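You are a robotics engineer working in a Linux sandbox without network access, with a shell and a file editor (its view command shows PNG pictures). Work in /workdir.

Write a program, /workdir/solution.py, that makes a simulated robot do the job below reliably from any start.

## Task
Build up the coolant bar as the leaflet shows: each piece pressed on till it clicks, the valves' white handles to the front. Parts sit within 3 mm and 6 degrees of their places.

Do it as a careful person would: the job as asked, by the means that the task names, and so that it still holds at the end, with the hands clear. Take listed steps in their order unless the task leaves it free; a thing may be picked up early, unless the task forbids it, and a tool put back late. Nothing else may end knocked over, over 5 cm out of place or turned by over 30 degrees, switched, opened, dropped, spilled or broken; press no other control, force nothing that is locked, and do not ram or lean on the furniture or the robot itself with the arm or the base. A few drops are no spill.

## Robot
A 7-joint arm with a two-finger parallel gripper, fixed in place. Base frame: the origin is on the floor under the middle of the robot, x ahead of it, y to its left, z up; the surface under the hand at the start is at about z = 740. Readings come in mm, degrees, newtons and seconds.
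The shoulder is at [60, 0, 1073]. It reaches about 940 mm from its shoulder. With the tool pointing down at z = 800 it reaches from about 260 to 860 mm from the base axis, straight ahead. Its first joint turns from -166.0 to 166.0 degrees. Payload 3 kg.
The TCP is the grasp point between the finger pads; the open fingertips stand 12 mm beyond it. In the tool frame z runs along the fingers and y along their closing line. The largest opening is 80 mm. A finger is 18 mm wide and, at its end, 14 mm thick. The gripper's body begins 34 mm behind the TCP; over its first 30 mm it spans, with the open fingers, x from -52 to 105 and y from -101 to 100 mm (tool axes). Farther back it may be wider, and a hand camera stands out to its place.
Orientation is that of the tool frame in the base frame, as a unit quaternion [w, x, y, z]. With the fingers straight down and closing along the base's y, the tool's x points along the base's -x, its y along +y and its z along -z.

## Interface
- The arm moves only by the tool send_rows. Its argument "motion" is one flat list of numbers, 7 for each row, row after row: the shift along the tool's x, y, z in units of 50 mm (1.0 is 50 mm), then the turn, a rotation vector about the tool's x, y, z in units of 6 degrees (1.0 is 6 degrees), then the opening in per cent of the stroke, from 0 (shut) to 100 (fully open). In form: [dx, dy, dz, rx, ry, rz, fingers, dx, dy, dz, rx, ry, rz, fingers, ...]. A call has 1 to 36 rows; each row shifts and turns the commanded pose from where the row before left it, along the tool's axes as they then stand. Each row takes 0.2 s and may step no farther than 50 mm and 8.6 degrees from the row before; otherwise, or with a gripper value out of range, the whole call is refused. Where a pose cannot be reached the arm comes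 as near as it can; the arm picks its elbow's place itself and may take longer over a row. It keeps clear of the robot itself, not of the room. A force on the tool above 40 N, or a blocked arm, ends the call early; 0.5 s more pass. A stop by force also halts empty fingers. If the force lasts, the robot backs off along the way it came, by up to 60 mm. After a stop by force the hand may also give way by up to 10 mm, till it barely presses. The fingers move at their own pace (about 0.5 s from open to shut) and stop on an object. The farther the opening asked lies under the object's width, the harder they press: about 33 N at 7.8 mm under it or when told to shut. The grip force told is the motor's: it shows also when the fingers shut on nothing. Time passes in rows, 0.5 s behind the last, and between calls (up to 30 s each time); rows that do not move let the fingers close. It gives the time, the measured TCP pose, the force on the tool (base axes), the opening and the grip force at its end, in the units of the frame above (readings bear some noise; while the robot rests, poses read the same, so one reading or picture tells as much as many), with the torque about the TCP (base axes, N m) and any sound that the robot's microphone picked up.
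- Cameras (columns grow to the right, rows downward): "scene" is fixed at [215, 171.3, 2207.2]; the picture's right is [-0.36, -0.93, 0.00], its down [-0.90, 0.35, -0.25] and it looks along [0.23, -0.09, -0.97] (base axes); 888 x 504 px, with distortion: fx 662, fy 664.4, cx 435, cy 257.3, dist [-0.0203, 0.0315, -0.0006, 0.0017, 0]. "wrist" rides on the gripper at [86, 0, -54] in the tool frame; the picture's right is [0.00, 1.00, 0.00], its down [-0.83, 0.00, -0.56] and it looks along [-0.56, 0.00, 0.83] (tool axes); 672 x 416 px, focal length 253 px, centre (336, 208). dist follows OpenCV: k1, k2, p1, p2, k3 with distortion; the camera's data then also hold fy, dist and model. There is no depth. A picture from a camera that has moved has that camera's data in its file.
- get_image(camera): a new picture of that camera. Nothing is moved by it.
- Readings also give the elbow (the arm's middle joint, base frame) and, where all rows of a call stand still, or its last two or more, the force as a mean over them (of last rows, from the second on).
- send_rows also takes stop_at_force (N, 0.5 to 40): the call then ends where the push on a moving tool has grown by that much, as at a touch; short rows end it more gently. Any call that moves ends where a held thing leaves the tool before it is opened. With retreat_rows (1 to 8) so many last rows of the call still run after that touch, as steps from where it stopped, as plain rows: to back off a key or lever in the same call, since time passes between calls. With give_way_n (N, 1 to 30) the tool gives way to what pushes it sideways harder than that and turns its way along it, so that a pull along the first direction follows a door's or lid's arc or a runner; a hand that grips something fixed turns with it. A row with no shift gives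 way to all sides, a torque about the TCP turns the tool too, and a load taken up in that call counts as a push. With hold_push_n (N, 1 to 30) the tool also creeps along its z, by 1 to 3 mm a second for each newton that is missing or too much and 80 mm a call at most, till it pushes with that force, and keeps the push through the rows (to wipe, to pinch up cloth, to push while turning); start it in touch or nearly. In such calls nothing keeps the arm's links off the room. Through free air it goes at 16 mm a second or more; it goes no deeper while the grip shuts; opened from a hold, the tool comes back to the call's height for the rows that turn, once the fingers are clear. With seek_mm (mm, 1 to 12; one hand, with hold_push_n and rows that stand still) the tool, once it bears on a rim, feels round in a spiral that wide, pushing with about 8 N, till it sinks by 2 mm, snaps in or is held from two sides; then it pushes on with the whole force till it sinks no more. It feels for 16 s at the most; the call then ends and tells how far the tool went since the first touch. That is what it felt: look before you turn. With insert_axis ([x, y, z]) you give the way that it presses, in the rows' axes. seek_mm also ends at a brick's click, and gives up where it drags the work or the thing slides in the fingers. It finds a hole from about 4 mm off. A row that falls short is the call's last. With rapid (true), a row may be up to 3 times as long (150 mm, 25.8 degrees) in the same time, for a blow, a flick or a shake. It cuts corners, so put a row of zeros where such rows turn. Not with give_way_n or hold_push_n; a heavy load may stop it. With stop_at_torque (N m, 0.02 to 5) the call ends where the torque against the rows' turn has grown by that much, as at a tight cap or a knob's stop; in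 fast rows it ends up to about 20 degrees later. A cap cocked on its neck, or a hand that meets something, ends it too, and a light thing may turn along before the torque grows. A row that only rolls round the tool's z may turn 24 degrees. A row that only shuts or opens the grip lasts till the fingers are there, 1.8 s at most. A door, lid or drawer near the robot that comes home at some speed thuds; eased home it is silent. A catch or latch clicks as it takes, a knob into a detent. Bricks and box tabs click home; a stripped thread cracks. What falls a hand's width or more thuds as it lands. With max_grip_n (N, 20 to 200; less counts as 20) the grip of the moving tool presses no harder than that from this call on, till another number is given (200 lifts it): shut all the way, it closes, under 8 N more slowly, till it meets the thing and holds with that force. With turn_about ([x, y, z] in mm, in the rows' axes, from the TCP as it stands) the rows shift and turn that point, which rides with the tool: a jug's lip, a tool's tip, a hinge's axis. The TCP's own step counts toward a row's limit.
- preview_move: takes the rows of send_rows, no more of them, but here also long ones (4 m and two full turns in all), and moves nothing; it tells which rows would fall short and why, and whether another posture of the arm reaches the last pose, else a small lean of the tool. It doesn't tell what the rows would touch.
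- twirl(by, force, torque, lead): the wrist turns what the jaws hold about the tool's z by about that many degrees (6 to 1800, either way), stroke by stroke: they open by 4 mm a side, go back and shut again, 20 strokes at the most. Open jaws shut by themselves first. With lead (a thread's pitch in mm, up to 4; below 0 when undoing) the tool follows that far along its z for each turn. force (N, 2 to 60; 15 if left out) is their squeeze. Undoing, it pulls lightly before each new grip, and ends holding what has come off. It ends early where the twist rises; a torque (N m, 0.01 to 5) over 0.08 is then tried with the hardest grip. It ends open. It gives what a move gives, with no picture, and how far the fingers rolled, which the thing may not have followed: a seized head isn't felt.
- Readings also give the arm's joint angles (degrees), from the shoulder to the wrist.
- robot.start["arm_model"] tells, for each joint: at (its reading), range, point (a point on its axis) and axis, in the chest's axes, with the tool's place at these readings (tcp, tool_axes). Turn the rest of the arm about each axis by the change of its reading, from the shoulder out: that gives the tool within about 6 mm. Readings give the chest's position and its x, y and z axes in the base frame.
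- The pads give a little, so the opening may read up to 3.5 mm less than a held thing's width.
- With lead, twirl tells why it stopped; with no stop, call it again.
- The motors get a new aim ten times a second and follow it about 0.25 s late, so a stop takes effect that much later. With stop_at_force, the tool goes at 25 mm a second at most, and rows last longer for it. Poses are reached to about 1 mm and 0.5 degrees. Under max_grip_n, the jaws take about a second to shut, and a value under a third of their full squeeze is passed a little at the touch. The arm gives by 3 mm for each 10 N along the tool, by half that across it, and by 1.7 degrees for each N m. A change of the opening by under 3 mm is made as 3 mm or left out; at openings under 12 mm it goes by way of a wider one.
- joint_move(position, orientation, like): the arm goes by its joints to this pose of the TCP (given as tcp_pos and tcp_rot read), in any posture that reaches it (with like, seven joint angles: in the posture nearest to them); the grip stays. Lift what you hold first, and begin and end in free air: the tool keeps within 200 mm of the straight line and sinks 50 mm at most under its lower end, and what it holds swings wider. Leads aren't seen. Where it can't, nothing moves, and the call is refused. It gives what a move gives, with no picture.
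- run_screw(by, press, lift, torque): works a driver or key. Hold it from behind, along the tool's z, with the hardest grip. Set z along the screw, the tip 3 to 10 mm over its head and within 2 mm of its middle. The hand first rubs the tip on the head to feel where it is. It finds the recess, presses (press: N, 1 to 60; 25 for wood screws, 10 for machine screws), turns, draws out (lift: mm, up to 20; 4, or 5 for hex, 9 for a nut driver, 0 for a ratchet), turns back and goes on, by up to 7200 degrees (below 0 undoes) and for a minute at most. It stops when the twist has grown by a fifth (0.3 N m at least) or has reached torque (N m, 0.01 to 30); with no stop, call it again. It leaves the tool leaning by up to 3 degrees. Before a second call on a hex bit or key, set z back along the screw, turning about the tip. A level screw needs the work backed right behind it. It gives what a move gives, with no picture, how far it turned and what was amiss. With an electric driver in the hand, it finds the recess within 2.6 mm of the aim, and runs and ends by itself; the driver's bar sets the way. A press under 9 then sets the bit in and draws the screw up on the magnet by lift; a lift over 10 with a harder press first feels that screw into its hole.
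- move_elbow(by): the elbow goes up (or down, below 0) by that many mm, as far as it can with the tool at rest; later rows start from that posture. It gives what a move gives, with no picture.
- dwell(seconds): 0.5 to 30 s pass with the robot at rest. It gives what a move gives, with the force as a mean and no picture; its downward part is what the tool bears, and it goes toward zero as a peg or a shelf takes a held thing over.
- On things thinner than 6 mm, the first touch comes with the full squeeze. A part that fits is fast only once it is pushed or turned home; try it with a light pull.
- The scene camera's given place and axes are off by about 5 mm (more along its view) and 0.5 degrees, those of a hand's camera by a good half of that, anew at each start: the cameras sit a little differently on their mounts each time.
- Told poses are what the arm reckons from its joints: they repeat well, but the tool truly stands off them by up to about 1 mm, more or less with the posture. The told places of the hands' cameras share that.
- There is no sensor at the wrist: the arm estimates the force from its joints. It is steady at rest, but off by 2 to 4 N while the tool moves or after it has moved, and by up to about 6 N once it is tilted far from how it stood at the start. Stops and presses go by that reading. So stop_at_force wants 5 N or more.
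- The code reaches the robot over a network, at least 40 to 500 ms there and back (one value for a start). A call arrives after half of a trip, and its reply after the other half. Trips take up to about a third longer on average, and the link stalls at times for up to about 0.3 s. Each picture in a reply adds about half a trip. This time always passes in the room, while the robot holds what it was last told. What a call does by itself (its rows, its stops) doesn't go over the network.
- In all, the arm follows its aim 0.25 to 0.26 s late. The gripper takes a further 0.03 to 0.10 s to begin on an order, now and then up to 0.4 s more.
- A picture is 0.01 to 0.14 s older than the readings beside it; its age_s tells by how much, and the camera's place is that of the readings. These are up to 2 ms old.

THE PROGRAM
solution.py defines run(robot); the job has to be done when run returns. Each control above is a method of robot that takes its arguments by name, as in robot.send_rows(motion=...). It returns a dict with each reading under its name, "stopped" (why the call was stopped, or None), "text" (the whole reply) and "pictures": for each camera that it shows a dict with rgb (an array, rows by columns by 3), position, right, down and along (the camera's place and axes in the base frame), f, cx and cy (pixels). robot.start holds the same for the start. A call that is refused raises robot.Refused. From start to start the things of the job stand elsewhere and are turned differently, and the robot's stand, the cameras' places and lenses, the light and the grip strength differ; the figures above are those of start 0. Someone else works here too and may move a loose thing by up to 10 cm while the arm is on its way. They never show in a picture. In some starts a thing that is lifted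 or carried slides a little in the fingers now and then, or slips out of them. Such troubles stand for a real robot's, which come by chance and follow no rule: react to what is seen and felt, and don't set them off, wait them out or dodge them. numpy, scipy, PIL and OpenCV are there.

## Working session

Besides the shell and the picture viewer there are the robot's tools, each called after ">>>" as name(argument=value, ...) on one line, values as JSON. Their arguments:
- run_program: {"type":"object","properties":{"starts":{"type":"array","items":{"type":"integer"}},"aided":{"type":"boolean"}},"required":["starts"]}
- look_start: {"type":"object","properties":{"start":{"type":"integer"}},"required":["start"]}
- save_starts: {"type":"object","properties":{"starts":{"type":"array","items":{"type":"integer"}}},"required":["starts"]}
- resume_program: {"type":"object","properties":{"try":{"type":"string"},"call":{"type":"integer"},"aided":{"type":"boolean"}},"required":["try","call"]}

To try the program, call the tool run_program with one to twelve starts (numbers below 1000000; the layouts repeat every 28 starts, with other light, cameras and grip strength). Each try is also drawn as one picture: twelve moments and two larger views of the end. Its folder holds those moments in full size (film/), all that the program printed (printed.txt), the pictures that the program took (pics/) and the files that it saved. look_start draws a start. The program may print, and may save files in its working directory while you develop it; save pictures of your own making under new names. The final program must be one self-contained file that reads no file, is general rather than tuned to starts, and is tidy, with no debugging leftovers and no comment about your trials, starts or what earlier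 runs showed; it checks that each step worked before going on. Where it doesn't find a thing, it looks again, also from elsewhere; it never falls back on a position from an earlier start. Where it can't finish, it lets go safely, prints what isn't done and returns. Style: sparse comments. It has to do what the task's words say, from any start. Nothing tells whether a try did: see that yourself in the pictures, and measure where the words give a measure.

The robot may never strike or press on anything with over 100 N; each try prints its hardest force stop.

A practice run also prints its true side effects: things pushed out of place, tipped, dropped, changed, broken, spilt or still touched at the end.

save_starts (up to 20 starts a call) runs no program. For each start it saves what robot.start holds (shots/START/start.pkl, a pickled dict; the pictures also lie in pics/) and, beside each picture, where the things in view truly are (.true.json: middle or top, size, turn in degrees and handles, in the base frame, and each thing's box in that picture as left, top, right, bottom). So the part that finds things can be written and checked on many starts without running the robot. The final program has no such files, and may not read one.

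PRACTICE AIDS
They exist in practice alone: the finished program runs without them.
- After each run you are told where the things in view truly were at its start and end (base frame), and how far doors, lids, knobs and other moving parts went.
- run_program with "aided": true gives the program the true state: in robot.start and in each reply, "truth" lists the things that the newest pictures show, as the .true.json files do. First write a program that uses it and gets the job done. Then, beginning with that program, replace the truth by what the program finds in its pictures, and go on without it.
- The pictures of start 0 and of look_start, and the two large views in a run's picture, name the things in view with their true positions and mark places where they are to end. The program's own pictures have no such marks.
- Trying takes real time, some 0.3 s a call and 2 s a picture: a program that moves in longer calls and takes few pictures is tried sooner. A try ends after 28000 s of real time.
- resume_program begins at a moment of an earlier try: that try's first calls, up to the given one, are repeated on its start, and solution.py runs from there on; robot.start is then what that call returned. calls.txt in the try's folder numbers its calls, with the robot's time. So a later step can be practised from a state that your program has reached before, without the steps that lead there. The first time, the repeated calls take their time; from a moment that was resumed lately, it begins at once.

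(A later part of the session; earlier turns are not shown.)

```bash
cd /workdir; cat src/b_shapes.py; cat dev/t_s.py; cat dev/lib.py; cat dev/lg.sh; cat dev/hook.py
```

```text
# ---------------------------------------------------------------- shapes

UNSEEN, OTHER, WOOD, WHITE, BLACK, RED, GREEN, YELLOW, BLUE = range(9)


def lathe(*rings, sides=24):
    """Corners of a turned solid, from (height, radius) pairs."""
    return np.concatenate([level(np.arange(sides) * 360 / sides) * r + z * EZ for z, r in rings])


def block(x, y, *z):
    return corners((-x, x), (-y, y), z)


def blade(foot, tip, count=4):
    """Slices of a tapered blade, from its (half width, half thickness, height) at both ends."""
    sections = [block(*section) for section in np.linspace(foot, tip, count + 1)]
    return [np.r_[a, b] for a, b in zip(sections, sections[1:])]


class Shape:
    """Convex pieces, each a colour with its corners. Boxes and cylinders round them serve for clearances."""

    def __init__(self, pieces):
        self.pieces = pieces
        self.colour = pieces[0][0]
        self.colours = np.array([colour for colour, _ in pieces])
        self.points = np.concatenate([V for _, V in pieces])
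        ends = np.cumsum([len(V) for _, V in pieces])
        self.slices = [slice(a, b) for a, b in zip([0, *ends], ends)]
        low, high = (np.array([f(V, 0) for _, V in pieces]) for f in (np.min, np.max))
        self.centres, self.halves = (low + high) / 2, (high - low) / 2
        self.radii = self.halves[:, 0] * [len(V) > 16 for _, V in pieces]
        self.length = high[:, 2].max()
        self.middle = EZ * self.length / 2
        self.span = np.linalg.norm(self.points - self.middle, axis=1).max()

    def distances(self, points):
        """Signed distance of each point from each piece."""
        d = np.abs(points[..., None, :] - self.centres) - self.halves
        x, y, z = d[..., 0] + self.radii, d[..., 1] + self.radii, d[..., 2]
        side = np.hypot(np.maximum(x, 0), np.maximum(y, 0)) + np.minimum(np.maximum(x, y), 0) - self.radii
        return np.hypot(np.maximum(side, 0), np.maximum(z, 0)) + np.minimum(np.maximum(side, z), 0)


class Body:
    def __init__(self, shape, T):
        self.shape, self.T = shape, T

    @property
    def middle(self):
        return apply(self.T, self.shape.middle)

    def distance(self, points):
        return self.shape.distances(apply(inverse(self.T), points)).min(-1)


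# A part's origin is the mouth of its socket, and its z runs up the axis. A valve's handle is at -y.
SOCKET = lathe((0, 11.8), (2, 12.3), (5, 12.55), (8.5, 12.65), (12, 11.8), (15.7, 7.5))
BALL = lathe(*[(z, np.sqrt(9.3 ** 2 - z ** 2)) for z in (-7, -4.5, -2, 0, 2, 4.5, 6.6)])
SEAT, PERCH, PITCH = 5.2, 7.0, 21.5


def pipe(links):
    rises = [EZ * PITCH * i for i in range(links + 1)]
    pieces = [V + rise for rise in rises[:-1] for V in (SOCKET, lathe((15, 7.1), (22, 7.1)))]
    return Shape([(BLACK, V) for V in pieces + [BALL + rises[-1] + EZ * SEAT]])


def valve(colour):
    body = [SOCKET, lathe((8, 11.2), (38, 11.2), (39, 10.6)), lathe((36, 7.1), (44, 7.1)), BALL + EZ * (44.8 + SEAT)]
    stem = apply(pose(turn(EX, 90), 27.6 * EZ), lathe((10.5, 5), (16.5, 5), sides=8))
    handle = [corners((-3.1, 3.1), (-28.4, -16.5), (16.5, 38.8)), stem]
    return Shape([(colour, V) for V in body] + [(WHITE, V) for V in handle])


def nozzle(*pieces):
    return Shape([(BLUE, V) for V in (SOCKET * (1.025, 1.025, 1),) + pieces])


PARTS = {
    "cap": Shape([(BLACK, SOCKET), (BLACK, lathe((10, 10.1), (22.7, 10.1), (23.7, 9)))]),
    "red valve": valve(RED), "green valve": valve(GREEN), "yellow valve": valve(YELLOW),
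    "long pipe": pipe(6), "medium pipe": pipe(4), "short pipe": pipe(2),
    "jet": nozzle(*[lathe((z, 12.5 - z / 5), (z + 6, 11.3 - z / 5)) for z in range(14, 50, 6)]),
    "fan": nozzle(*blade((9.1, 4, 14), (21.6, 3.5, 42.5)), block(21.7, 3.5, 42.5, 46)),
    "rose": nozzle(lathe((14, 7.1), (23.1, 10.8)), lathe((23.1, 10.8), (29.4, 16.7), (37.8, 16.7))),
}

# The bar's origin is on the bench under its middle; x runs to the right and y to the back.
PORTS = {RED: -97.5, BLACK: -32.5, GREEN: 32.5, YELLOW: 97.5}
PORT_HEIGHT = 50.5
NUT = lathe((39.8, 15), (45.5, 15), sides=6) @ turn(EZ, 30)
BAR = Shape([(OTHER, block(125, 20, 0, 40)), (OTHER, block(148, 12.5, 0, 8)),
             (OTHER, corners((-11, 11), (20, 46), (9, 31)))]
            + [(colour, NUT + EX * x) for colour, x in PORTS.items()]
            + [(BLACK, V + EX * x) for x in PORTS.values()
               for V in (BALL + EZ * (PORT_HEIGHT + SEAT), lathe((46, 7.1), (50, 7.1)))])


def board(half, columns):
    pegs = [lathe((12, 8), (23, 8)) + (x, y, 0) for x in columns for y in (-40, 40)]
    return Shape([(WHITE, V) for V in [block(half, 74.8, 0, 12)] + pegs])


BOARDS = {"pipe board": board(99.8, (-65, 0, 65)), "valve board": board(69.8, (-38, 38))}

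CAMERA = pose(np.array([[0, 1, 0], [-0.8267, 0, -0.5627], [-0.5627, 0, 0.8267]]).T, (86, 0, -54))


def fingers(width):
    """Convex pieces of both fingers, in the tool's frame."""
    tip = corners((-9, 9), (0, 14), (-6, 12.5))
    shank = np.r_[corners((-9, 9), (4, 17), (-4,)), corners((-10.5, 10.5), (12, 27), (-24, -36))]
    root = corners((-10.5, 10.5), (0, 27), (-25, -36))
    return [(V + EY * width / 2) * (1, side, 1) for side in (1, -1) for V in (tip, shank, root)]
exec(open('/workdir/dev/lib.py').read())
run=sys.argv[1]; a,b=map(int,sys.argv[2:4]); j,v,d=job_at(run,b+1)
views=[]
for n in range(a,b+1):
    w,_=recall(run,n); w.lens.error=v.lens.error; w.update(); w.mask_hand(); views.append(w)
sc=j.scene; _r=Scene.refine; _p=Scene.pixels; _g=Scene.guesses; _f=Scene.find_parts; on=[False]
def refine(s,name,body,views,others):
    T=body.T; r=_r(s,name,body,views,others)
    if on[0]: print('   ',name,'from',apply(T,body.shape.middle),T[:3,2]*100,'to',body.middle,body.T[:3,2]*100,'share %.2f'%r,end=' ')
    return r
def pixels(s,*a):
    r=_p(s,*a)
    if on[0]: print(r[0])
    return r
def fp(s,names,views,near=None,propped=False):
    on[0]=PARTS[names[0]].colour==BLACK
    if on[0]: print(names,near,propped)
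    _f(s,names,views,near,propped)
    if on[0]: print('=>',{n:s.things[n].middle for n in names if n in s.things})
Scene.refine,Scene.pixels,Scene.find_parts=refine,pixels,fp
print(sc.find_all(views))
import glob,pickle,time,sys
for f in sorted(glob.glob('/workdir/src/[a-y]_*.py')): exec(compile(open(f).read(),f,'exec'))
np.set_printoptions(precision=1,suppress=True,linewidth=170)
def survey_data(s):
    f=glob.glob(f'/workdir/runs/0[01][09]_start{s}/shots.pkl')[0]
    S=pickle.load(open(f,'rb')); T={}
    for o in S:
        for t in o['truth']: T.setdefault(t['name'],t)
    return S,T
SURVEYED=[0,1,2,3,4,5,6,7,8,9,10,11,12,14,17]
PAL=np.array([(60,0,60),(255,0,255),(90,130,170),(255,255,255),(0,0,0),(0,0,255),(0,200,0),(0,255,255),(255,80,0)],np.uint8)
def tile(ims,cols,path='/workdir/v/m.png'):
    ims=list(ims)
    while len(ims)%cols: ims.append(ims[0]*0)
    cv2.imwrite(path,np.vstack([np.hstack(ims[i:i+cols]) for i in range(0,len(ims),cols)]))
def overlay(view,bodies,z=1,centre=None,half=None):
    im=view.rgb[:,:,::-1].clip(0,255).astype(np.uint8); o=np.zeros(2)
    if centre is not None:
        c=view.project(centre).round(); im=cv2.getRectSubPix(im,(2*half+1,2*half+1),tuple(map(float,c))); o=c-half
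    im=cv2.resize(im,None,fx=z,fy=z,interpolation=cv2.INTER_CUBIC)
    for b in bodies:
        for p in outline(view,b)[1]:
            q=((p-o+.5)*z-.5).round().astype(int)
            if abs(q).max()<5000: cv2.circle(im,tuple(map(int,q)),int(z>3),(255,0,255),-1)
    return im
SHAPES={**PARTS,**BOARDS,'bar':BAR}
def recall(run,n):
    d=pickle.load(open(glob.glob(f'/workdir/runs/{run}/v{n:03d}.pkl')[0],'rb'))
    p=dict(d['pic']); p['rgb']=cv2.imdecode(p['rgb'],1)
    lens=Lens(p['rgb'])
    if d['lens']: vars(lens).update(d['lens'])
    v=View(p,d['width'],lens); d['things']={n:Body(SHAPES[n],T) for n,T in d['things'].items()}
    d['held']=d['load'] and Body(PARTS[d['load']['name']],v.tool@inverse(d['load']['grip']))
    return v,d
class Stub:
    pass
def job_at(run,n):
    v,d=recall(run,n); j=Job.__new__(Job); j.scene=Scene(0); j.lens=v.lens
    try:
        s=pickle.load(open(glob.glob(f'/workdir/runs/{run}/scene.pkl')[0],'rb')); j.scene.grid=j.scene.grid-j.scene.grid[0,0]+s['g0']; j.scene.heaps,j.scene.bench=s['heaps'],s['bench']
    except Exception as e: print('no scene')
    j.things=j.scene.things; j.things.update(d['things']); j.mounted=j.scene.mounted; j.mounted|=d['mounted']
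    j.arm=Stub(); j.arm.q=d['q']; j.arm.width=d['width']; j.arm.T=tool_pose(d['q']); j.planner=Planner(j.scene,j.arm); j.load=d['load'] and Load(**d['load'])
    j.shunned={n:[] for n in PARTS}
    return j,v,d
#!/bin/bash
# lg.sh run start [-v]
f=/workdir/runs/$1_start$2/log.txt
grep -v '^  *File\|^    [a-z~^ ]*[~^]\|Traceback\|^    [a-z]\|^$' $f | if [ "$3" = -v ]; then cat; else grep -v 'send_rows stopped None \[\]'; fi | sed 's/  */ /g; s/\[ /[/g; s/ \]/]/g; s/; the commanded pose is now the measured one//'


# DEV HOOK
import pickle as _pk, time as _tm, traceback as _tb, os as _os
np.set_printoptions(precision=1, suppress=True, linewidth=200)
_TN = {'cap': 'blanking cap', 'jet': 'jet nozzle', 'fan': 'fan nozzle', 'rose': 'rose nozzle', **{f'{c} pipe': f'{c} jointed pipe' for c in ('long', 'short', 'medium')}}
class _D: log = None; truth = {}; t = 0; n = 0; depth = 0; calls = 0; job = None
def _log(*a): print(f'{_D.t:6.0f} c{_D.calls}', ' ' * _D.depth, *a, file=_D.log, flush=True)
class _Proxy:
    def __init__(s, r): s._r = r; s.start = r.start; s.Refused = r.Refused
    def __getattr__(s, k):
        f = getattr(s._r, k)
        def g(**a):
            try: o = f(**a)
            except s.Refused as e: _log(k, 'REFUSED', e, _D.job.arm.q, np.array(a.get('like', 0)), _D.job.arm.T[:3, 3], np.array(a.get('position', 0))); raise
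            _D.calls += 1; _D.t = o.get('time', _D.t)
            if k == 'get_image':
                _D.truth = {t['name']: t for t in o.get('truth', [])}; _D.n += 1; j = _D.job
                p = dict(o['pictures']['wrist']); p['rgb'] = cv2.imencode('.png', p['rgb'], [cv2.IMWRITE_PNG_COMPRESSION, 1])[1]
                _pk.dump(dict(pic=p, truth=_D.truth, width=j.arm.width, q=j.arm.q, things={n: b.T for n, b in j.things.items()}, mounted=set(j.mounted),
                              load=j.load and vars(j.load), lens=j.lens and vars(j.lens)), open(f'v{_D.n:03d}.pkl', 'wb'))
            else:
                h = [l for l in o['text'].splitlines() if l.startswith('heard')]
                if o.get('stopped') or h or _D.verbose: _log(k, 'stopped', o.get('stopped'), h, np.array(o['tcp_pos']) - _D.ref, o['force'], o['width'])
            return o
        return g
_D.verbose = False; _D.ref = np.zeros(3)
def _vs(name, T):
    t = _D.truth.get(_TN.get(name, name))
    if t is None: return ''
    P = PARTS[name].points; e = apply(T, (P.min(0) + P.max(0)) / 2) - t['centre']
    return f'err {e} tilt {angle(T[:3, 2], EZ):.1f}/{t["tilt"]}' + (f' yaw {wrap(heading(T[:3, 0]) - t["yaw"]):.0f}' if keyed(name) and t['tilt'] < 30 else '')
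def _stk(j, port):
    B = inverse(j.things['bar'].T); out = []
    for n in j.stack(port):
        T = B @ j.things[n].T; top = apply(T, EZ * (PARTS[n].length - 6.6)) - (PORTS[port], 0, 0); t = _D.truth.get(_TN.get(n, n))
        out.append(f'{n[:3]} top{top[:2]} lean{np.degrees(T[:2, 2])}' + (f' yaw{heading(T[:3, 0]):.0f}' if keyed(n) else '') + f' r{j.rise(n):.1f} m{j.misfit(n):.1f} ' + _vs(n, j.things[n].T))
    return ' | '.join(out)
def _wrap(cls, name, before=None, after=None):
    f = getattr(cls, name, None)
    if f is None: return
    def g(s, *a, **k):
        if before: _log(name, before(s, *a, **k))
        _D.depth += bool(before); t0 = _tm.process_time()
        try: r = f(s, *a, **k)
        except Trouble as e:
            if before: _log(name, 'TROUBLE', e)
            raise
        finally: _D.depth -= bool(before)
        _D.cpu = _tm.process_time() - t0
        if after: _log(name + ' ->', after(s, r, *a, **k))
        return r
    setattr(cls, name, g)
def _pl(s, p, name, *a, **k):
    if p is None: return f'{name} None {_D.cpu:.0f}s'
    return f'{name} c{p.cost:.1f}({p.start.cost:.1f},{p.end.cost:.1f}) lean{np.degrees(np.arctan2(p.grip[2, 0], -p.grip[2, 2])):.0f} z{p.grip[2, 3]:.0f} w{p.width:.0f}/{p.opening:.0f} tilt{angle(p.start.T[:3, 2], -EZ):.0f} {_D.cpu:.0f}s'
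def _pr(s, home): _D.verbose = True; _D.ref = home[:3, 3]; return f'tilt {angle(home[:3, 2], -EZ):.0f} dir {home[:2, 2]} q {s.q.round().astype(int)} idle {s.force}'
def _pe(s, r, home): _D.verbose = False; _D.ref = np.zeros(3); return f'{r} rot {rotvec(s.T[:3, :3] @ home[:3, :3].T)}'
def _ih(s, g, v):
    d = inverse(g) @ s.load.grip
    return f'v{_D.n} moved {d[:3, 3]} {rotvec(d[:3, :3])} ' + _vs(s.load.name, v.tool @ inverse(g))
_wrap(Planner, 'plan', after=_pl); _wrap(Arm, 'press', _pr, _pe)
for _n in ('take', 'trim', 'relocate', 'true_up', 'push'): _wrap(Job, _n, lambda s, n, *a, **k: n)
for _n in ('mount', 'park', 'first_survey', 'recover', 'loosen', 'withdraw'): _wrap(Job, _n, lambda s, *a: ' '.join(map(str, a)))
_wrap(Job, 'survey', lambda s, *a: '', lambda s, r, *a: f'v{_D.n} eye {s.lens.error * (1, 1, 1, 100, 100, 100)} missing {[n for n in PARTS if n not in s.things]} {_D.cpu:.0f}s')
_wrap(Job, 'watch', after=lambda s, r, n, *a: f'v{_D.n} ' + _vs(n, s.things[n].T))
_wrap(Job, 'close_on', after=lambda s, r, *a: f'w {s.arm.width} F {s.arm.force}')
_wrap(Job, 'in_hand', after=_ih); _wrap(Job, 'anchor', after=lambda s, r, *a: r)
_wrap(Job, 'fit_stack', after=lambda s, r, names, views, lift=0.3, **k: f'v{_D.n} n{len(views)} sh{(np.array(r) * 100).astype(int)} shift{views[-1].shift} ' + (_stk(s, PORT_OF[names[0]]) if lift > 1 or len(views) == 1 else ''))
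_wrap(Arm, 'touch', after=lambda s, r: f'{r} F {s.force}'); _wrap(Planner, 'shove', after=lambda s, p, n, top: p and f'top {top} open {p.opening} {p.start.T[:3, 3]} to {p.end.T[:3, 3]} tilt {angle(p.start.T[:3, 2], -EZ):.0f} {_D.cpu:.0f}s')
_init = Job.__init__
def _ini(s, r): _D.job = s; _init(s, r)
Job.__init__ = _ini
_run = run
def run(robot):
    _D.log = open('log.txt', 'w')
    try: _run(_Proxy(robot))
    except Exception: _log(_tb.format_exc()); print(_tb.format_exc()[-500:])
    j = _D.job; _log('END', sorted(j.mounted)); print('t', _D.t, 'mounted', len(j.mounted))
    _pk.dump(dict(heaps=j.scene.heaps, bench=j.scene.bench, g0=j.scene.grid[0, 0], things={n: b.T for n, b in j.things.items()}), open('scene.pkl', 'wb'))
```

```bash
cd /workdir; cat src/e_plan.py
```

```text
# ---------------------------------------------------------------- planning

def lattice(x, y, z, step):
    """Points over the faces of a box."""
    P = corners(*[np.linspace(a, b, int(np.ceil((b - a) / step)) + 1) for a, b in (x, y, z)])
    return P[((P == P.min(0)) | (P == P.max(0))).any(1)]


def spheres(radius, *points):
    P = np.concatenate(points)
    return np.column_stack([P, np.full(len(P), radius)])


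def carried(T, balls):
    centres = apply(T, balls[..., :3])
    return np.concatenate([centres, np.broadcast_to(balls[..., 3:], centres.shape[:-1] + (1,))], -1)


def girth(z):
    """Points round a finger's shank, at some height in the tool's frame."""
    half, inner, outer = (np.interp(z, (-26, -24, -4), ends) for ends in ((10.5, 10.5, 9), (1, 12, 4), (27, 27, 17)))
    P = lattice((-half, half), (inner, outer), (z, z), 4.5 if z > -25 else 7)
    return P[(np.abs(P[:, 0]) == half) | (P[:, 1] == outer) | (z < -25)]


FINGER = spheres(0, lattice((-9, 9), (0, 14), (-6, 12.5), 4.7), *map(girth, (-4, -8, -12, -16, -20, -24, -27, -34)))
PALM = np.concatenate([
    spheres(4, lattice((-14.5, 14.5), (-28, 28), (-37, -37), 7.5), lattice((-51, -28), (-15, 15), (-90, -47), 12),
            apply(CAMERA, lattice((-11, 11), (-11, 11), (-22, -2), 11))),
    spheres(9, corners((-10, 0, 10), np.r_[-87:-30:11, 32:88:11], (-41,)), np.linspace((25, 0, -98), (92, 0, -70), 7)),
    spheres(24, corners((0,), np.linspace(-82, 82, 13), (-62,))),
    spheres(40, corners((0,), np.linspace(-74, 74, 7), (-92, -130))),
    spheres(56, corners((0,), (0,), (-150, -190, -230, -270)))])
HAND = np.concatenate([FINGER, FINGER * (1, -1, 1, 1), PALM])
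SPREAD = np.outer(np.repeat([0.5, -0.5, 0], [len(FINGER), len(FINGER), len(PALM)]), (0, 1, 0, 0))
ARM = {2: spheres(65, [(82, 0, 0), (0, 0, -80)]), 3: spheres(65, [(-80, 95, 0)]),
       4: np.r_[spheres(62, [(0, 50, 0), (0, 0, -220)]), spheres(48, [(0, 55, -175), (0, 80, -125), (0, 80, -70)])],
       5: spheres(62, [(0, 0, 0), (80, 30, 0), (80, -10, 0)])}
DOWN = np.diag([-1.0, 1.0, -1.0])
FAR, NEAR, LIFT = 115.0, 55.0, 60.0


def hand(opening):
    return HAND + np.multiply.outer(opening, SPREAD)


def hull(shape):
    """Spheres that cover a part."""
    return np.column_stack([shape.centres, np.linalg.norm(shape.halves, axis=1)])


def backed(T, mm):
    return shifted(T, -np.asarray(mm, float)[..., None] * T[..., :3, 2])


def camera_at(position, bearing, pitch):
    """Tool pose whose camera looks along a bearing, and downward by pitch."""
    R = turn(EZ, bearing) @ turn(EY, pitch - 55.8) @ DOWN
    return pose(R, position - R @ CAMERA[:3, 3])


def vantage(point, bearing, pitch, distance):
    return camera_at(point - distance * turn(EZ, bearing) @ turn(EY, pitch) @ EX, bearing, pitch)


def seats(name):
    """Where a part can be gripped: the height on its axis, the width there, the spins that fit, and a cost."""
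    length = PARTS[name].length
    ball = (length - 6.6, 18.6, None, 0.8)
    more = {"cap": [(10.5, 25.3, None, 0.5), (20.5, 20.2, None, 2)], "rose": [(33.5, 33.4, None, 0)],
            "jet": [(10.5, 25.3, None, 0.5), (29, 16.6, None, 4)], "fan": [(34, 7.6, (0, 180), 0)],
            "valve": [(28, 22.4, np.r_[60:121:15, 240:301:15], 0), ball],
            "pipe": [(6.5 + rise, 25.3, None, rise / 150) for rise in np.arange(PITCH, length - 25, PITCH)] + [ball]}
    return [(6.5, 25.3, None, 0)] + more[kind(name)]


def strain(Q, T):
    """How awkward postures are: near a stop, twisted or nearly singular."""
    rest = np.array([heading(T[:3, 3]), 0, 0, 110, 0, 70, -45])
    stops = ((2 * Q - JOINT_LOW - JOINT_HIGH) / (JOINT_HIGH - JOINT_LOW)) ** 10
    comfort = ((Q - rest) / 100) ** 2 * (0.4, 0.1, 0.4, 0.1, 0.2, 0.1, 0.05)
    weakest = np.linalg.svd(jacobian(link_frames(Q)), compute_uv=False)[:, -1]
    return (2 * stops + comfort).sum(1) + (0.12 / weakest) ** 2


def slant(rows, width):
    """Cost of tool poses, given by their third rows, for leaning; infinite where the hand would meet the bench."""
    tilt, cant = np.degrees(np.arccos(np.clip(-rows[:, 2], -1, 1))), np.degrees(np.arcsin(np.clip(rows[:, 1], -1, 1)))
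    costs = 0.7 * (tilt / 45) ** 2 + (tilt / 90) ** 6 + (cant / 20) ** 2
    costs[(tilt > 100) | (np.abs(cant) > 38)] = np.inf
    able, balls = np.flatnonzero(np.isfinite(costs)), hand(width)
    lowest = (rows[able, :3] @ balls[:, :3].T - balls[:, 3]).min(1) + rows[able, 3]
    costs[able[lowest < BENCH + 0.8]] = np.inf
    return costs


def overreach(tools):
    return np.where(stretch(tools) < 717, np.maximum(stretch(tools) - 680, 0) / 16, np.inf)


def tightness(room):
    return np.where(room > 0.8, 2.5 * np.exp(-room / 2.5), np.inf)


@dataclass
class Stance:
    """A tool pose at a part, with the postures backed off from it and lifted from it."""
    T: np.ndarray
    back: np.ndarray
    up: np.ndarray
    cost: float


@dataclass
class Plan:
    """How to take a part (grip is the tool's pose in the part's frame) and where to bring it."""
    grip: np.ndarray
    width: float
    opening: float
    start: Stance
    end: Stance
    cost: float


class Planner:
    def __init__(self, scene, arm):
        self.scene, self.arm, self.random, self.refused = scene, arm, np.random.default_rng(0), []

    def room(self, balls, bodies, cap=12.0, floor=BENCH):
        """Least gap between sets of spheres and their surroundings, up to a cap."""
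        P, r = balls[..., :3].reshape(-1, 3), balls[..., 3].ravel()
        column = np.hypot(P[:, 0] - SHOULDER[0], P[:, 1]) - 130 + 3 * np.maximum(P[:, 2] - SHOULDER[2] - 70, 0)
        gap = np.minimum(P[:, 2] - floor, column)
        for distance, top, face in self.scene.heaps:
            low = np.flatnonzero(P[:, 2] - r < top + cap)
            away = np.maximum(distance[self.scene.cell(P[low])], P[low, 2] - top)
            gap[low] = np.minimum(gap[low], away if face is None else np.maximum(away, P[low] @ face[:3] + face[3]))
        centre = (P.min(0) + P.max(0)) / 2
        extent = np.linalg.norm(P.max(0) - centre) + r.max() + cap
        for body in bodies:
            if np.linalg.norm(body.middle - centre) < extent + body.shape.span:
                X = apply(body.T, body.shape.points)
                near = np.flatnonzero(P[:, 2] - r < X[:, 2].max() + cap)
                outside = np.maximum(X.min(0) - P[near], P[near] - X.max(0)).max(1)
                near = near[outside < r[near] + cap]
                gap[near] = np.minimum(gap[near], body.distance(P[near]))
        return np.minimum((gap - r).reshape(balls.shape[:-1]).min(-1), cap)

    def arm_room(self, Q, bodies):
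        frames = link_frames(Q)
        return self.room(np.concatenate([carried(frames[i], balls) for i, balls in ARM.items()], -2), bodies, 60)

    def posture(self, T, paths, bodies):
        """The easiest posture at T from which the arm can follow these paths: its cost, itself and the paths' ends."""
        Q = postures(T)
        if len(Q):
            room = self.arm_room(Q, bodies)
            costs = strain(Q, T) + 2 * np.exp(-room.clip(0) / 15) + 0.15 * (((Q - self.arm.q) / 100) ** 2).sum(1)
            costs += sum(3.0 * (np.abs(Q - q).max(1) < 20) for q in self.refused)
            costs[room < 10] = np.inf
            for i in np.argsort(costs)[:13:4]:
                if costs[i] < 14:
                    tracks = [follow(Q[i], path) for path in paths]
                    if all(t is not None and self.arm_room(t, bodies).min() > 10 for t in tracks):
                        return costs[i], Q[i], [track[-1] for track in tracks]
        return None

    def stance(self, T, width, opening, part, bodies, onward=None):
        """Checks that the hand can come to T, leave it upward or backward, and go on to another pose."""
        backs, ups = line(T, backed(T, FAR), 12), line(T, shifted(T, LIFT * EZ), 12)
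        paths = [backs[1::2], ups] if onward is None else [backs[1::2], line(T, onward, 10, 8)]
        room = min(self.room(carried(backs, hand(opening)), bodies + [part]).min(),
                   self.room(carried(paths[1], hand(width)), bodies).min())
        found = room > 0.8 and self.posture(T, paths, bodies + [part])
        if not found:
            return None
        return Stance(T, *found[2], found[0] + 0.5 * tightness(room))

    def holds(self, name, goals):
        """Ways to hold a part where it is, each as cost, tool pose, grip, width and opening."""
        body, bodies, found = self.scene.things[name], self.scene.others(name), []
        lies = np.unique(np.array([T[2] for _, T in goals]).round(2), axis=0)
        fees = [min(c for c, T in goals if np.abs(T[2] - lie).max() < 0.011) for lie in lies]
        step = 7.5 if np.linalg.norm(body.middle - SHOULDER) < 915 else 3.75
        for height, width, spins, cost in seats(name):
            if spins is None:
                spins = heading(body.T[2, :2]) + np.arange(0, 360, 2 * step if abs(body.T[2, 2]) > 0.7 else step)
            spin, lean, depth = corners(spins, np.arange(-180, 180, step), (3, 6, 8.5)).T
            grips = backed(pose(turn(EZ, spin) @ turn(EY, lean) @ DOWN, height * EZ), depth)
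            tools = body.T @ grips
            grips = grips if keyed(name) else pose(turn(EZ, -spin)) @ grips
            costs = cost + 0.7 * ((depth - 3) / 5.5) ** 2 + np.interp(lean, (0, 40, 110, 130), (0, 1.5, 1.5, 0))
            costs += slant(tools[:, 2], width) + overreach(tools)
            keep = np.flatnonzero(np.isfinite(costs))
            costs[keep] += np.min([fee + slant(lie @ grips[keep], width) for fee, lie in zip(fees, lies)], 0)
            keep = np.flatnonzero(np.isfinite(costs))
            _, first, same = np.unique(grips[keep].round(2).reshape(-1, 16), axis=0, return_index=True,
                                       return_inverse=True)
            own = np.array([body.shape.distances(balls[:, :3]).min(1) - balls[:, 3]
                            for balls in carried(grips[keep[first]], hand(width))]).reshape(len(first), len(HAND))
            pads, palm = own[:, :-len(PALM)].min(1), own[:, -len(PALM):].min(1)
            costs[keep] += np.where(pads > -0.9, tightness(palm), np.inf)[same.ravel()]
            keep = np.flatnonzero(np.isfinite(costs))
            for batch in (keep[i:i + 150] for i in range(0, len(keep), 150)):
                for gap, extra in ((5.5, 0), (2.8, 0.8)):
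                    room = self.room(carried(tools[batch], hand(width + 2 * gap)), bodies, 9)
                    found += [(c, tools[i], grips[i], width, width + 2 * gap)
                              for c, i in zip(costs[batch] + extra + tightness(room), batch) if np.isfinite(c)]
        return found

    def landing(self, name, grip, width, opening, goals):
        """The best of these (cost, pose) goals for a part in the hand."""
        bodies = self.scene.others(name)
        places = np.array([T for _, T in goals])
        costs = np.array([c for c, _ in goals]) + slant((places @ grip)[:, 2], width) + overreach(places @ grip)
        able = np.flatnonzero(np.isfinite(costs))
        if len(able):
            costs[able] += tightness(self.room(carried(places[able] @ grip, hand(opening)), bodies)) - costs.min()
        best = None
        for i in np.argsort(costs):
            if costs[i] + 0.8 > (best.cost if best else 30):
                break
            stance = self.stance(places[i] @ grip, width, opening, Body(PARTS[name], places[i]), bodies)
            if stance:
                stance.cost += costs[i]
                best = stance if best is None or stance.cost < best.cost else best
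        return best

    def parking(self, name, grip=None):
        """Goals on a free stretch of the bench, from which a part is easy to take. For one in hand, any will do."""
        scene, goals = self.scene, []
        aside = np.abs(wrap(heading(scene.grid) - heading(scene.things["bar"].middle)))
        merit = np.minimum(scene.space(name), 110) - 0.3 * (np.abs(np.linalg.norm(scene.grid, axis=-1) - 520) + aside)
        for _ in range(2):
            spot = scene.grid.reshape(-1, 3)[merit.argmax()]
            merit[np.linalg.norm(scene.grid - spot, axis=-1) < 130] = -np.inf
            for R in resting(name):
                if R[2, 2] > 0.9 and PARTS[name].length < 110:
                    goals += [(0, laid(PARTS[name], turn(EZ, yaw), spot, BENCH)) for yaw in range(0, 360, 30)]
                elif abs(R[2, 2]) < 0.9:
                    cost = 2 + 3 * (angle(R[:, 2], -spot) / 90) ** 2
                    for flip in (0,) if kind(name) == "valve" else (0, 180):
                        goals.append((cost, laid(PARTS[name], R @ turn(EZ, flip), spot, BENCH)))
            for yaw in range(0, 360, 30) if grip is not None else ():
                T = laid(PARTS[name], turn(EZ, yaw) @ DOWN @ grip[:3, :3].T, spot, BENCH)
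                goals.append((12, shifted(T, max(BENCH + 16 - (T @ grip)[2, 3], 0) * EZ)))
        return goals

    def plan(self, name, goals=None, nudge=None, like=None, shun=()):
        """A way to bring a part to one of the goals, or, with nudge, to move it by that much without lifting it."""
        part, bodies = self.scene.things[name], self.scene.others(name)
        holds = self.holds(name, goals or [(0, nudge @ part.T)])
        if not holds:
            return None
        tools, costs = np.array([h[1] for h in holds]), np.array([h[0] for h in holds])

        def alike(T, mm, degrees):
            return ((np.linalg.norm(tools[:, :3, 3] - T[:3, 3], axis=1) < mm)
                    & (angle(tools[:, :3, 2], T[:3, 2]) < degrees) & (angle(tools[:, :3, 0], T[:3, 0]) < degrees))

        if like is not None:
            costs -= 2.0 * alike(like, 12, 12)
        for T in shun:
            costs += 3.0 * alike(T, 15, 25)
        best, landings, done, budget = None, {}, np.zeros(len(holds), bool), 600
        for i in np.argsort(costs):
            _, T, grip, width, opening = holds[i]
            key = (grip.round(2).tobytes(), opening)
            if budget < 0 or best and costs[i] + 1.5 > best.cost:
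                break
            if done[i] or landings.get(key, True) is None:
                continue
            start = end = self.stance(T, width, opening, part, bodies, None if nudge is None else nudge @ T)
            budget -= 1
            if start and nudge is None:
                if key not in landings:
                    landings[key] = self.landing(name, grip, width, opening, goals)
                    budget -= 8
                end = landings[key]
            if start and end:
                cost = costs[i] + start.cost + (end.cost if nudge is None else 0)
                if best is None or cost < best.cost:
                    best = Plan(grip, width, opening, start, end, cost)
                done |= alike(T, 12, 10)
                budget -= 50
        return best

    def slides(self, name, reach):
        """Shifts that bring a part into the open, the best first. One that lies is only slid along its axis."""
        part, bodies = self.scene.things[name], self.scene.others(name)
        steps, yaw = np.arange(5, reach + 1, 5.0), heading(part.T[:3, 2])
        upright = abs(part.T[2, 2]) > 0.7
        bearings = yaw + (np.arange(0, 360, 30) if upright else np.r_[0, 7, -7, 180, 187, 173])
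        shifts = steps[:, None] * level(bearings)[:, None]
        room = self.room(carried(shifted(part.T, shifts), spheres(0, PROBES[name][0])), bodies, 2, -np.inf)
        free = np.cumprod(room > np.minimum(room[:, :1].max(), 1.5) - 1, 1)
        way, step = np.nonzero(free * (steps % 15 == 0) * (steps > 15))
        shifts, ease = shifts[way, step], np.full(len(way), -8.0)
        for (height, width, spins, _), across in itertools.product(seats(name), range(0, 360, 45 if upright else 180)):
            if spins is None and len(way):
                tools = pose(turn(EZ, yaw + across) @ DOWN, apply(part.T, height * EZ) + 4 * EZ + shifts)
                ease = np.maximum(ease, self.room(carried(tools, hand(width + 8)), bodies, 18, -np.inf))
        space = self.scene.space(name)[self.scene.cell(part.middle + shifts)]
        merit = ease + 0.1 * np.minimum(space, 60) - 0.03 * steps[step] - 2 * (way % 3 > 0) * (not upright)
        merit -= 0.1 * np.maximum(np.linalg.norm(part.middle + shifts - SHOULDER, axis=1) - 850, 0)
        return shifts[np.argsort(-merit)]

    def pushers(self, name, way, on_top):
        """Ways to set a fingertip behind an edge of a part, or on its crest, each as cost, tool pose and opening."""
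        part, bodies, found = self.scene.things[name], self.scene.others(name), []
        X, side = apply(part.T, part.shape.points), np.cross(EZ, way)
        along, crest = X @ way, X[X[:, 2].argmax()]
        spots = [(0, crest + 6 * way)] if on_top else []
        for height in () if on_top else np.arange(X[:, 2].min() + 2.5, crest[2] - 3.5, 3)[:8]:
            front = along[X[:, 2] > height - 1.5].min() - 3
            if along[X[:, 2] > height + 3].min() < front + 13:
                spots.append(((height - BENCH) / 12, front * way + (part.middle @ side) * side + height * EZ))
        yaw, roll, pitch = corners(range(0, 360, 90), (0, 15, -15, 30, -30), (0, 20, -20)).T
        R = turn(way, roll) @ turn(side, pitch) @ turn(EZ, heading(way) + yaw) @ DOWN
        for (cost, spot), opening in itertools.product(spots, (0, 80)):
            ends = corners((-9, 9), (opening / 2 or -14, opening / 2 + 14), (0,))
            tips = (np.sign(R[:, :, 1] @ -way)[:, None, None] * ends + 12.5 * EZ) @ R.swapaxes(1, 2)
            lead = np.outer((tips @ way).max(1), way) + np.outer((tips @ side).mean(1), side)
            tools = pose(R, spot - lead - np.outer(tips[..., 2].min(1), EZ))
            room = self.room(carried(tools, hand(opening)), bodies + [part] * (not on_top))
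            costs = cost + (np.abs(roll) + np.abs(pitch)) / 20 + tightness(room) + overreach(tools)
            found += [(c, T, opening) for c, T, y in zip(costs, tools, yaw) if c < np.inf and (y % 180 or not opening)]
        return sorted(found, key=lambda pusher: pusher[0])

    def shove(self, name, on_top):
        """A way to slide a part into the open with a fingertip."""
        part, bodies, pushers, budget = self.scene.things[name], self.scene.others(name), {}, 150
        for shift in self.slides(name, 45 if on_top else 160):
            key, found = round(heading(shift)), []
            if key not in pushers:
                pushers[key] = self.pushers(name, unit(shift), on_top)
            for cost, T, opening in pushers[key][:60]:
                if budget <= 0 or len(found) == 6:
                    break
                onward = shifted(T, shift)
                if self.room(carried(line(T, onward, 10), hand(opening)), bodies).min() > 1.5:
                    start = self.stance(shifted(T, 3 * on_top * EZ), opening, opening, part, bodies, onward)
                    end = start and self.stance(onward, opening, opening, self.scene.things["bar"], bodies)
                    budget -= 1
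                    if end:
                        found.append(Plan(inverse(part.T) @ T, 0, opening, start, end, cost + start.cost + end.cost))
            if found:
                return min(found, key=lambda plan: plan.cost)
        return None

    def route(self, start, goal, balls, bodies, leeway=0):
        """Postures that lead from one posture to another, clear of everything. With leeway they go higher."""
        def rooms(Q):
            tools = tool_pose(Q)
            return np.minimum(self.room(carried(tools, balls), bodies, 30), self.arm_room(Q, bodies)), tools[:, :3, 3]

        ends, places = rooms(np.array([start, goal]))

        def clear(a, b):
            room, at = rooms(np.linspace(a, b, int(np.abs(b - a).max() / 2) + 2))
            needed = (ends - 2 + 0.12 * np.linalg.norm(at[:, None] - places, axis=-1)).min(1)
            return (room > np.minimum(needed, 26)).all()

        def raised(q, effort):
            T = tool_pose(q)
            rise = 55 * EZ - self.random.uniform(0, 45) * level(heading(T[:3, 3]) + self.random.normal(0, 50))
            track = follow(q, line(T, shifted(T, effort * rise), 40))
            if track is not None:
                return track[-1]
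            change = effort * (np.array([0, -9, 0, 4, 0, 0, 0]) + self.random.normal(0, 2, 7))
            return np.clip(q + change, JOINT_LOW + 5, JOINT_HIGH - 5)

        if not leeway and len(strides(start, goal)) < 3 and clear(start, goal):
            return [goal]
        for rise in (20, 60, 110, 170, 240) if leeway < 2 else ():
            stops = arched(start, goal, rise + 90 * leeway)
            if all(map(clear, [start] + stops, stops)):
                return stops
        firsts, lasts = [[start]], [[goal]]
        for effort in np.minimum(np.arange(1, 20, 0.5), 5):
            for mine, theirs in ((firsts, lasts), (lasts, firsts)):
                branch = mine[self.random.integers(len(mine)) if effort > 3 else 0]
                via = raised(branch[-1], effort * self.random.uniform(0.5, 1.2))
                if clear(branch[-1], via):
                    mine.append(branch + [via])
                    for other in theirs[:1] + theirs[1:][-2:]:
                        if clear(via, other[-1]):
                            stops = mine[-1] + other[::-1]
                            return (stops if mine is firsts else stops[::-1])[1:]
        raise Trouble("no clear way for the arm")
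```

```bash
cd /workdir; dev/lg.sh 021 42 | cut -c1-330 | sed -n 1,175p
```

```text
 0 c0 first_survey 
 87 c45 survey 
 87 c45 survey -> v11 eye [-1.4 -4.4 -3.5 -10.3 -7.8 -11.6] missing [] 27s
 87 c45 plan -> cap c2.2(0.5,0.5) lean0 z16 w25/36 tilt0 4s
 87 c45 plan -> red valve c1.3(0.6,0.5) lean0 z31 w22/33 tilt1 2s
 87 c45 plan -> green valve c7.5(2.1,1.7) lean-53 z10 w25/36 tilt57 1s
 87 c45 plan -> yellow valve c1.5(0.7,0.6) lean0 z31 w22/33 tilt1 3s
 87 c45 plan -> short pipe c8.8(2.2,0.7) lean-68 z31 w25/36 tilt23 1s
 87 c45 plan -> medium pipe c5.7(1.3,0.8) lean-53 z96 w19/30 tilt38 2s
 87 c45 plan -> long pipe c2.4(0.7,0.8) lean-7 z137 w19/30 tilt8 6s
 87 c45 plan -> fan c7.8(1.3,3.9) lean-60 z10 w25/36 tilt30 3s
 87 c45 plan -> rose c1.1(0.6,0.4) lean0 z36 w33/44 tilt0 4s
 87 c45 plan -> jet None 1s
 87 c45 relocate jet
 87 c45 plan -> jet c3.7(0.6,0.7) lean-105 z5 w25/36 tilt0 1s
 87 c45 take jet
 124 c52 watch -> v13 err [-0.1 -0.2 -0.1] tilt 105.0/105
 124 c52 plan -> jet c1.7(0.5,0.8) lean-105 z5 w25/36 tilt0 1s
 133 c58 close_on -> w 24.8 F [1.4 1.7 0.3]
 134 c59 park 
 140 c64 in_hand -> v14 moved [-0.5 -0.1 -0.5] [0. 0. 0.] err [0.3 0.3 -0.8] tilt 104.8/105
 148 c69 plan -> jet c6.3(1.6,1.2) lean-75 z8 w25/36 tilt30 3s
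 148 c69 plan -> cap c2.2(0.5,0.5) lean0 z16 w25/36 tilt0 4s
 148 c69 take cap
 162 c75 watch -> v16 err [1.3 -1. -0.2] tilt 0.0/0
 162 c75 plan -> cap c0.0(0.3,0.5) lean0 z16 w25/36 tilt0 3s
 172 c81 close_on -> w 24.5 F [0.1 0.4 -0.2]
 174 c82 mount 
 180 c87 in_hand -> v17 moved [-0.3 0.1 0.2] [-0. -0. 0.] err [-1. -1.4 0.5] tilt 0.1/0
 181 c89 in_hand -> v18 moved [1.1 -0. 1.9] [-0. -0. 0.] err [-1.5 -2.8 1.9] tilt 0.2/0
 181 c89 anchor -> [0.1 0.2 0.1]
 185 c93 press tilt 0 dir [-0. 0.] q [48 38 -5 103 4 39 -5] idle [1.2 0.2 0.8]
 203 c109 send_rows stopped stopped in row 2: the force on the tool passed its limit at 40 N (the readings are from after the stop) [] [1.1 1.4 0.1] [-1.9, -0.6, 2.3] 24.5
 203 c109 press TROUBLE a move was stopped: stopped in row 2: the force on the tool passed its limit at 40 N (the readings are from after the stop)
 203 c109 mount TROUBLE a move was stopped: stopped in row 2: the force on the tool passed its limit at 40 N (the readings are from after the stop)
 203 c109 recover 
 203 c109 withdraw 
 204 c110 park 
 206 c111 joint_move stopped None [] [-38.8 -45. 41.4] [1.6, 1.6, -0.3] 24.5
 207 c112 joint_move stopped None [] [-80.7 -89.6 35.1] [1.4, 1.1, -1.4] 24.5
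 208 c113 joint_move stopped None [] [-123.7 -133.4 9.] [0.1, 0.2, 1.1] 24.5
 210 c114 dwell stopped None [] [-123.7 -133.4 9.] [0.0, 0.3, 1.2] 24.5
 210 c115 in_hand -> v19 moved [-0.4 -0. -1.5] [0. -0. 0.] err [0.2 0. -0.9] tilt 0.2/12
 213 c117 send_rows stopped stopped in row 5: the force on the tool changed by as much as was asked; the commanded pose now lies on the row's line, as far along as the tool got [] [-124. -133.5 -50.6] [1.2, -0.1, 1.0] 24.5
 218 c120 survey 
 221 c122 joint_move stopped None [] [-79. -175. 266.3] [0.0, 1.3, -1.0] 79.8
 222 c123 dwell stopped None [] [-79.2 -174.8 266.2] [0.1, 1.1, -0.8] 79.8
 224 c125 joint_move stopped None [] [-331.9 73.5 266.8] [1.0, 0.8, 0.0] 79.8
 226 c126 dwell stopped None [] [-330. 72.4 267.] [0.4, 0.5, 0.2] 79.8
 228 c128 joint_move stopped None [] [-299.6 100.8 284.6] [0.2, 0.5, 0.4] 79.8
 229 c129 joint_move stopped None [] [-268.2 127.3 287.1] [-1.6, 0.0, 0.1] 79.8
 231 c130 joint_move stopped None [] [-233.5 152.9 285.2] [-0.9, -0.5, 0.1] 79.8
 233 c131 joint_move stopped None [] [-198.5 176.5 267.6] [-2.3, -0.1, 0.9] 79.8
 234 c132 dwell stopped None [] [-198.7 176.5 267.6] [-2.6, 0.1, 0.8] 79.8
 237 c134 joint_move stopped None [] [-71.1 73.5 210.7] [-1.0, 0.5, 1.0] 79.8
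 239 c135 joint_move stopped None [] [36. -59.5 267.6] [-0.7, 1.0, -0.1] 79.8
 240 c136 dwell stopped None [] [36. -59.2 267.5] [-0.9, 1.1, 0.1] 79.8
 243 c138 joint_move stopped None [] [271.6 -292.8 268.1] [-0.9, -1.1, 0.7] 79.8
 244 c139 dwell stopped None [] [271.6 -292.8 268.2] [-1.2, -1.1, 0.2] 79.8
 247 c141 joint_move stopped None [] [247.7 -329.1 285.1] [0.7, 1.4, 1.6] 79.8
 249 c142 joint_move stopped None [] [222.3 -363.4 287.] [-0.2, 0.6, -1.4] 79.8
 250 c143 joint_move stopped None [] [195.7 -395.8 284.8] [1.2, 2.2, 0.4] 79.8
 252 c144 joint_move stopped None [] [166.8 -426. 267.2] [1.8, 1.7, -0.4] 79.8
 253 c145 dwell stopped None [] [166.9 -426.1 267.1] [1.7, 1.6, -0.3] 79.8
 253 c146 survey -> v25 eye [-1.4 -4.4 -3.5 -10.3 -7.8 -11.6] missing [] 15s
 253 c146 true_up 4
 253 c146 plan -> cap c2.7(1.0,0.5) lean0 z16 w25/36 tilt1 1s
 253 c146 plan -> cap c2.7(1.0,0.5) lean0 z16 w25/36 tilt1 1s
 253 c146 take cap
 273 c148 joint_move stopped None [] [110. -326.8 234.7] [-0.1, -0.2, 1.3] 36.4
 275 c149 joint_move stopped None [] [40.1 -244.5 184.6] [0.7, -0.8, 0.1] 36.4
 276 c150 joint_move stopped None [] [-38.6 -180.7 131.2] [1.5, 0.7, -0.9] 36.4
 278 c151 joint_move stopped None [] [-121.5 -135.5 62.4] [1.4, 0.6, 0.8] 36.4
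 279 c152 dwell stopped None [] [-121.5 -135.5 62.3] [1.5, 0.4, 0.8] 36.4
 281 c155 watch -> v27 err [-0.2 0.1 -0.2] tilt 0.0/0
 281 c155 plan -> cap c0.4(0.6,0.5) lean0 z16 w25/36 tilt0 2s
 289 c161 close_on -> w 24.5 F [0.9 0.7 1.7]
 291 c162 mount 
 294 c163 joint_move stopped None [] [-0.8 0. 57.6] [-0.3, 0.1, -2.0] 24.1
 295 c164 dwell stopped None [] [-0.3 -0.6 57.6] [0.4, 0.8, -1.0] 24.1
 295 c165 in_hand -> v28 moved [1.2 0.1 2.2] [-0. 0. 0.] err [-1. -0.3 0.2] tilt 0.1/0
 296 c167 in_hand -> v29 moved [-0.1 0. 0.1] [0. 0. 0.] err [-1.2 -1. -0.1] tilt 0.1/0
 296 c167 anchor -> [0.1 0.2 -0.]
 300 c171 press tilt 0 dir [-0. 0.] q [46 38 -4 103 3 40 26] idle [0. 1.7 -0.5]
 309 c179 send_rows stopped None ['heard: snap'] [-1.4 0.2 0.3] [-10.8, -3.2, 11.7] 24.1
 310 c180 press -> True rot [-0.1 -0.2 0.2]
 314 c183 true_up 4
 325 c192 fit_stack -> v31 n2 sh[96] shift[0.2 -0.3 0.1] 
 325 c192 fit_stack -> v31 n2 sh[96] shift[0.2 -0.3 0.1] 
 325 c192 fit_stack -> v31 n2 sh[96] shift[0.2 -0.3 0.1] cap top[-0. 0.] lean[-0.2 0.1] r0.1 m0.1 err [0.6 -0.7 -0.6] tilt 0.2/0
 325 c192 plan -> red valve c1.1(0.5,0.4) lean0 z31 w22/33 tilt1 2s
 325 c192 take red valve
 335 c198 watch -> v33 err [1.1 -0.2 -0.7] tilt 0.0/0 yaw -0
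 335 c198 plan -> red valve c-1.0(0.4,0.4) lean0 z31 w22/33 tilt0 3s
 345 c204 close_on -> w 22.0 F [1.1 1.7 0.5]
 347 c205 mount 
 352 c210 in_hand -> v34 moved [0.2 -0.1 0.3] [-0.4 1.2 -0.] err [0.3 -0.3 0.1] tilt 1.3/1 yaw -4
 354 c212 in_hand -> v35 moved [-0. 0. -0.] [-0.2 0.1 0.] err [0. 0.1 -0.2] tilt 0.3/1 yaw -4
 354 c212 anchor -> [0.2 0.2 -0.3]
 357 c214 press tilt 1 dir [0. 0.] q [48 36 0 105 0 38 -27] idle [1.5 0.7 0.8]
 369 c226 send_rows stopped None ['heard: snap'] [-0.2 0.7 -0.9] [-4.5, -0.2, 17.9] 22.0
 371 c227 press -> True rot [-0.1 -0.1 0.1]
 371 c228 fit_stack -> v36 n1 sh[81] shift[-0. 0. 0.1] red top[-0.3 0.6] lean[-0.4 0.8] yaw4 r0.0 m1.2 err [0.6 -0.3 -0.1] tilt 0.9/0 yaw 0
 372 c230 fit_stack -> v37 n1 sh[79] shift[0.1 0.2 -0.] red top[0.1 -0.1] lean[0.1 -0.1] yaw0 r0.2 m0.1 err [1.1 -0.3 -0.1] tilt 0.2/1 yaw 1
 377 c233 true_up 5
 388 c241 fit_stack -> v39 n2 sh[79] shift[-0. 0.5 -0.4] 
 388 c241 fit_stack -> v39 n2 sh[80] shift[-0. 0.5 -0.4] 
 388 c241 fit_stack -> v39 n2 sh[79] shift[-0. 0.5 -0.4] red top[0.4 -0.3] lean[0.5 -0.3] yaw-1 r0.1 m0.3 err [1.1 -0.4 -0.3] tilt 0.6/1 yaw 0
 388 c241 plan -> green valve c7.5(1.6,2.3) lean-53 z10 w25/36 tilt55 1s
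 388 c241 take green valve
 400 c250 watch -> v41 err [0.9 -0.6 -0.4] tilt 106.1/109
 400 c250 plan -> green valve c4.7(1.2,2.0) lean-53 z10 w25/36 tilt55 1s
 406 c254 close_on -> w 24.8 F [-0.7 -0.6 1.8]
 408 c255 mount 
 416 c260 in_hand -> v42 moved [0. -0. 0.] [-0. 0. 0.] err [8.7 -18.1 1.7] tilt 0.2/34
 418 c262 in_hand -> v43 moved [0. -0. 0.] [-0. 0. 0.] err [9.1 -17.7 2.5] tilt 0.0/34
 418 c262 anchor -> [0.1 1.2 -0.2]
 423 c266 press tilt 52 dir [-0.4 0.7] q [28 47 -4 93 62 68 -137] idle [0.8 -0.4 0.3]
 440 c281 press -> False rot [0.2 0.1 0.2]
 441 c282 mount TROUBLE the arm fell short
 441 c282 recover 
 441 c282 withdraw 
 442 c283 send_rows stopped stopped in row 3: the force on the tool passed its limit at 41 N (the readings are from after the stop) [] [588.6 392.6 814.5] [-2.2, -2.6, 16.1] 23.4
 442 c283 park 
 444 c284 joint_move stopped the held thing left the tool [] [571.8 385.3 825.9] [-3.6, -0.3, 8.1] 0.0
 444 c284 park TROUBLE a move was stopped: the held thing left the tool
 444 c284 withdraw TROUBLE a move was stopped: the held thing left the tool
 444 c284 recover TROUBLE a move was stopped: the held thing left the tool
 444 c284 recover 
 444 c284 withdraw 
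 448 c285 survey 
 518 c331 survey -> v55 eye [-1.4 -4.4 -3.5 -10.3 -7.8 -11.6] missing ['green valve'] 47s
 518 c331 true_up 6
 518 c331 plan -> yellow valve c1.1(0.5,0.4) lean0 z31 w22/33 tilt0 4s
 518 c331 take yellow valve
 554 c337 watch -> v57 err [0.1 -1. -0.7] tilt 0.0/0 yaw 0
 554 c337 plan -> yellow valve c-1.0(0.4,0.4) lean0 z31 w22/33 tilt0 3s
 565 c343 close_on -> w 22.0 F [1. 0.9 0.1]
 567 c344 mount 
 573 c349 in_hand -> v58 moved [-0.2 -0.1 -0.2] [-0.1 0.6 0.] err [0.7 -0.9 0.1] tilt 0.6/1 yaw -2
 575 c351 in_hand -> v59 moved [0.2 0.1 -0.2] [-0.1 0.4 0.] err [0.6 -1.1 -0.5] tilt 0.2/1 yaw -2
 575 c351 anchor -> [0.1 0.2 0.2]
 578 c353 press tilt 1 dir [0. 0.] q [30 38 2 99 -1 42 -43] idle [0.2 1.8 -0.4]
 590 c364 send_rows stopped None ['heard: snap'] [-0.1 0.7 -0.2] [-9.5, -2.6, 16.4] 22.0
 591 c365 press -> True rot [0.1 0.2 0.]
 591 c366 fit_stack -> v60 n1 sh[71] shift[0.2 0.2 0.1] yel top[-0.3 1.5] lean[-0.3 2.] yaw3 r0.0 m1.1 err [0.7 0.2 -1.] tilt 2.0/1 yaw 1
 592 c368 fit_stack -> v61 n1 sh[74] shift[0.3 0.3 -0.1] yel top[-0. 0.2] lean[-0. 0.3] yaw-0 r0.0 m0.2 err [1. -0.1 -0.2] tilt 0.3/0 yaw 1
 597 c371 true_up 7
 608 c379 fit_stack -> v63 n2 sh[75] shift[-0.1 0.2 -0.2] 
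 608 c379 fit_stack -> v63 n2 sh[78] shift[-0.1 0.1 -0.1] 
 608 c379 fit_stack -> v63 n2 sh[77] shift[-0.1 0.1 -0.] yel top[0. -0.2] lean[0. -0.2] yaw-1 r0.6 m0.4 err [0.8 -0.2 0.3] tilt 0.2/0 yaw -0
 608 c379 true_up 6
 618 c387 fit_stack -> v65 n2 sh[14] shift[-0. 0.2 -0.1] 
 618 c387 fit_stack -> v65 n2 sh[15] shift[-0. 0.2 -0.] 
 618 c387 fit_stack -> v65 n2 sh[45] shift[-0. 0.3 -0.1] 
 618 c387 fit_stack -> v65 n2 sh[47] shift[0. 0.3 -0.2] 
 618 c387 fit_stack -> v65 n2 sh[64] shift[0.1 0.3 -0.1] 
 618 c387 fit_stack -> v65 n2 sh[71] shift[0.2 0.3 -0.2] 
 618 c387 fit_stack -> v65 n2 sh[71] shift[0.2 0.3 -0.1] gre top[-20.6 17.8] lean[-26.3 22.7] yaw-90 r6.5 m26.5 err [0.4 -1.8 0.3] tilt 37.3/34
 618 c387 trim green valve
 618 c387 plan -> green valve c1.7(0.9,0.9) lean-15 z31 w22/33 tilt23 5s
 632 c393 anchor -> [0. -0.1 0.2]
 638 c398 close_on -> w 22.0 F [0.9 0.9 0.4]
 646 c400 press tilt 15 dir [-0.3 -0.1] q [18 47 22 86 -12 63 -153] idle [8.9 4.7 1.4]
 653 c407 send_rows stopped None ['heard: snap'] [-0.2 -0.3 0.5] [6.5, 3.1, 13.9] 22.0
 654 c408 press -> True rot [-0.4 0.4 0.3]
 672 c421 fit_stack -> v68 n2 sh[86] shift[-0.3 0.4 0.3] 
 672 c421 fit_stack -> v68 n2 sh[86] shift[-0.3 0.4 0.3] 
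 672 c421 fit_stack -> v68 n2 sh[87] shift[-0.3 0.4 0.3] gre top[-1.2 -1.1] lean[-1.5 -1.4] yaw1 r0.2 m1.1 err [0.3 -0.3 -0.3] tilt 2.0/2 yaw -0
 672 c421 trim green valve
 672 c421 plan -> green valve c0.6(0.4,0.4) lean0 z31 w22/33 tilt2 6s
 685 c426 anchor -> [-0.3 0.3 0.4]
 691 c431 close_on -> w 22.0 F [1.2 0.9 1.5]
 708 c444 fit_stack -> v71 n2 sh[85] shift[0.1 0.2 -0.1] 
 708 c444 fit_stack -> v71 n2 sh[84] shift[0.1 0.2 -0.1] 
```

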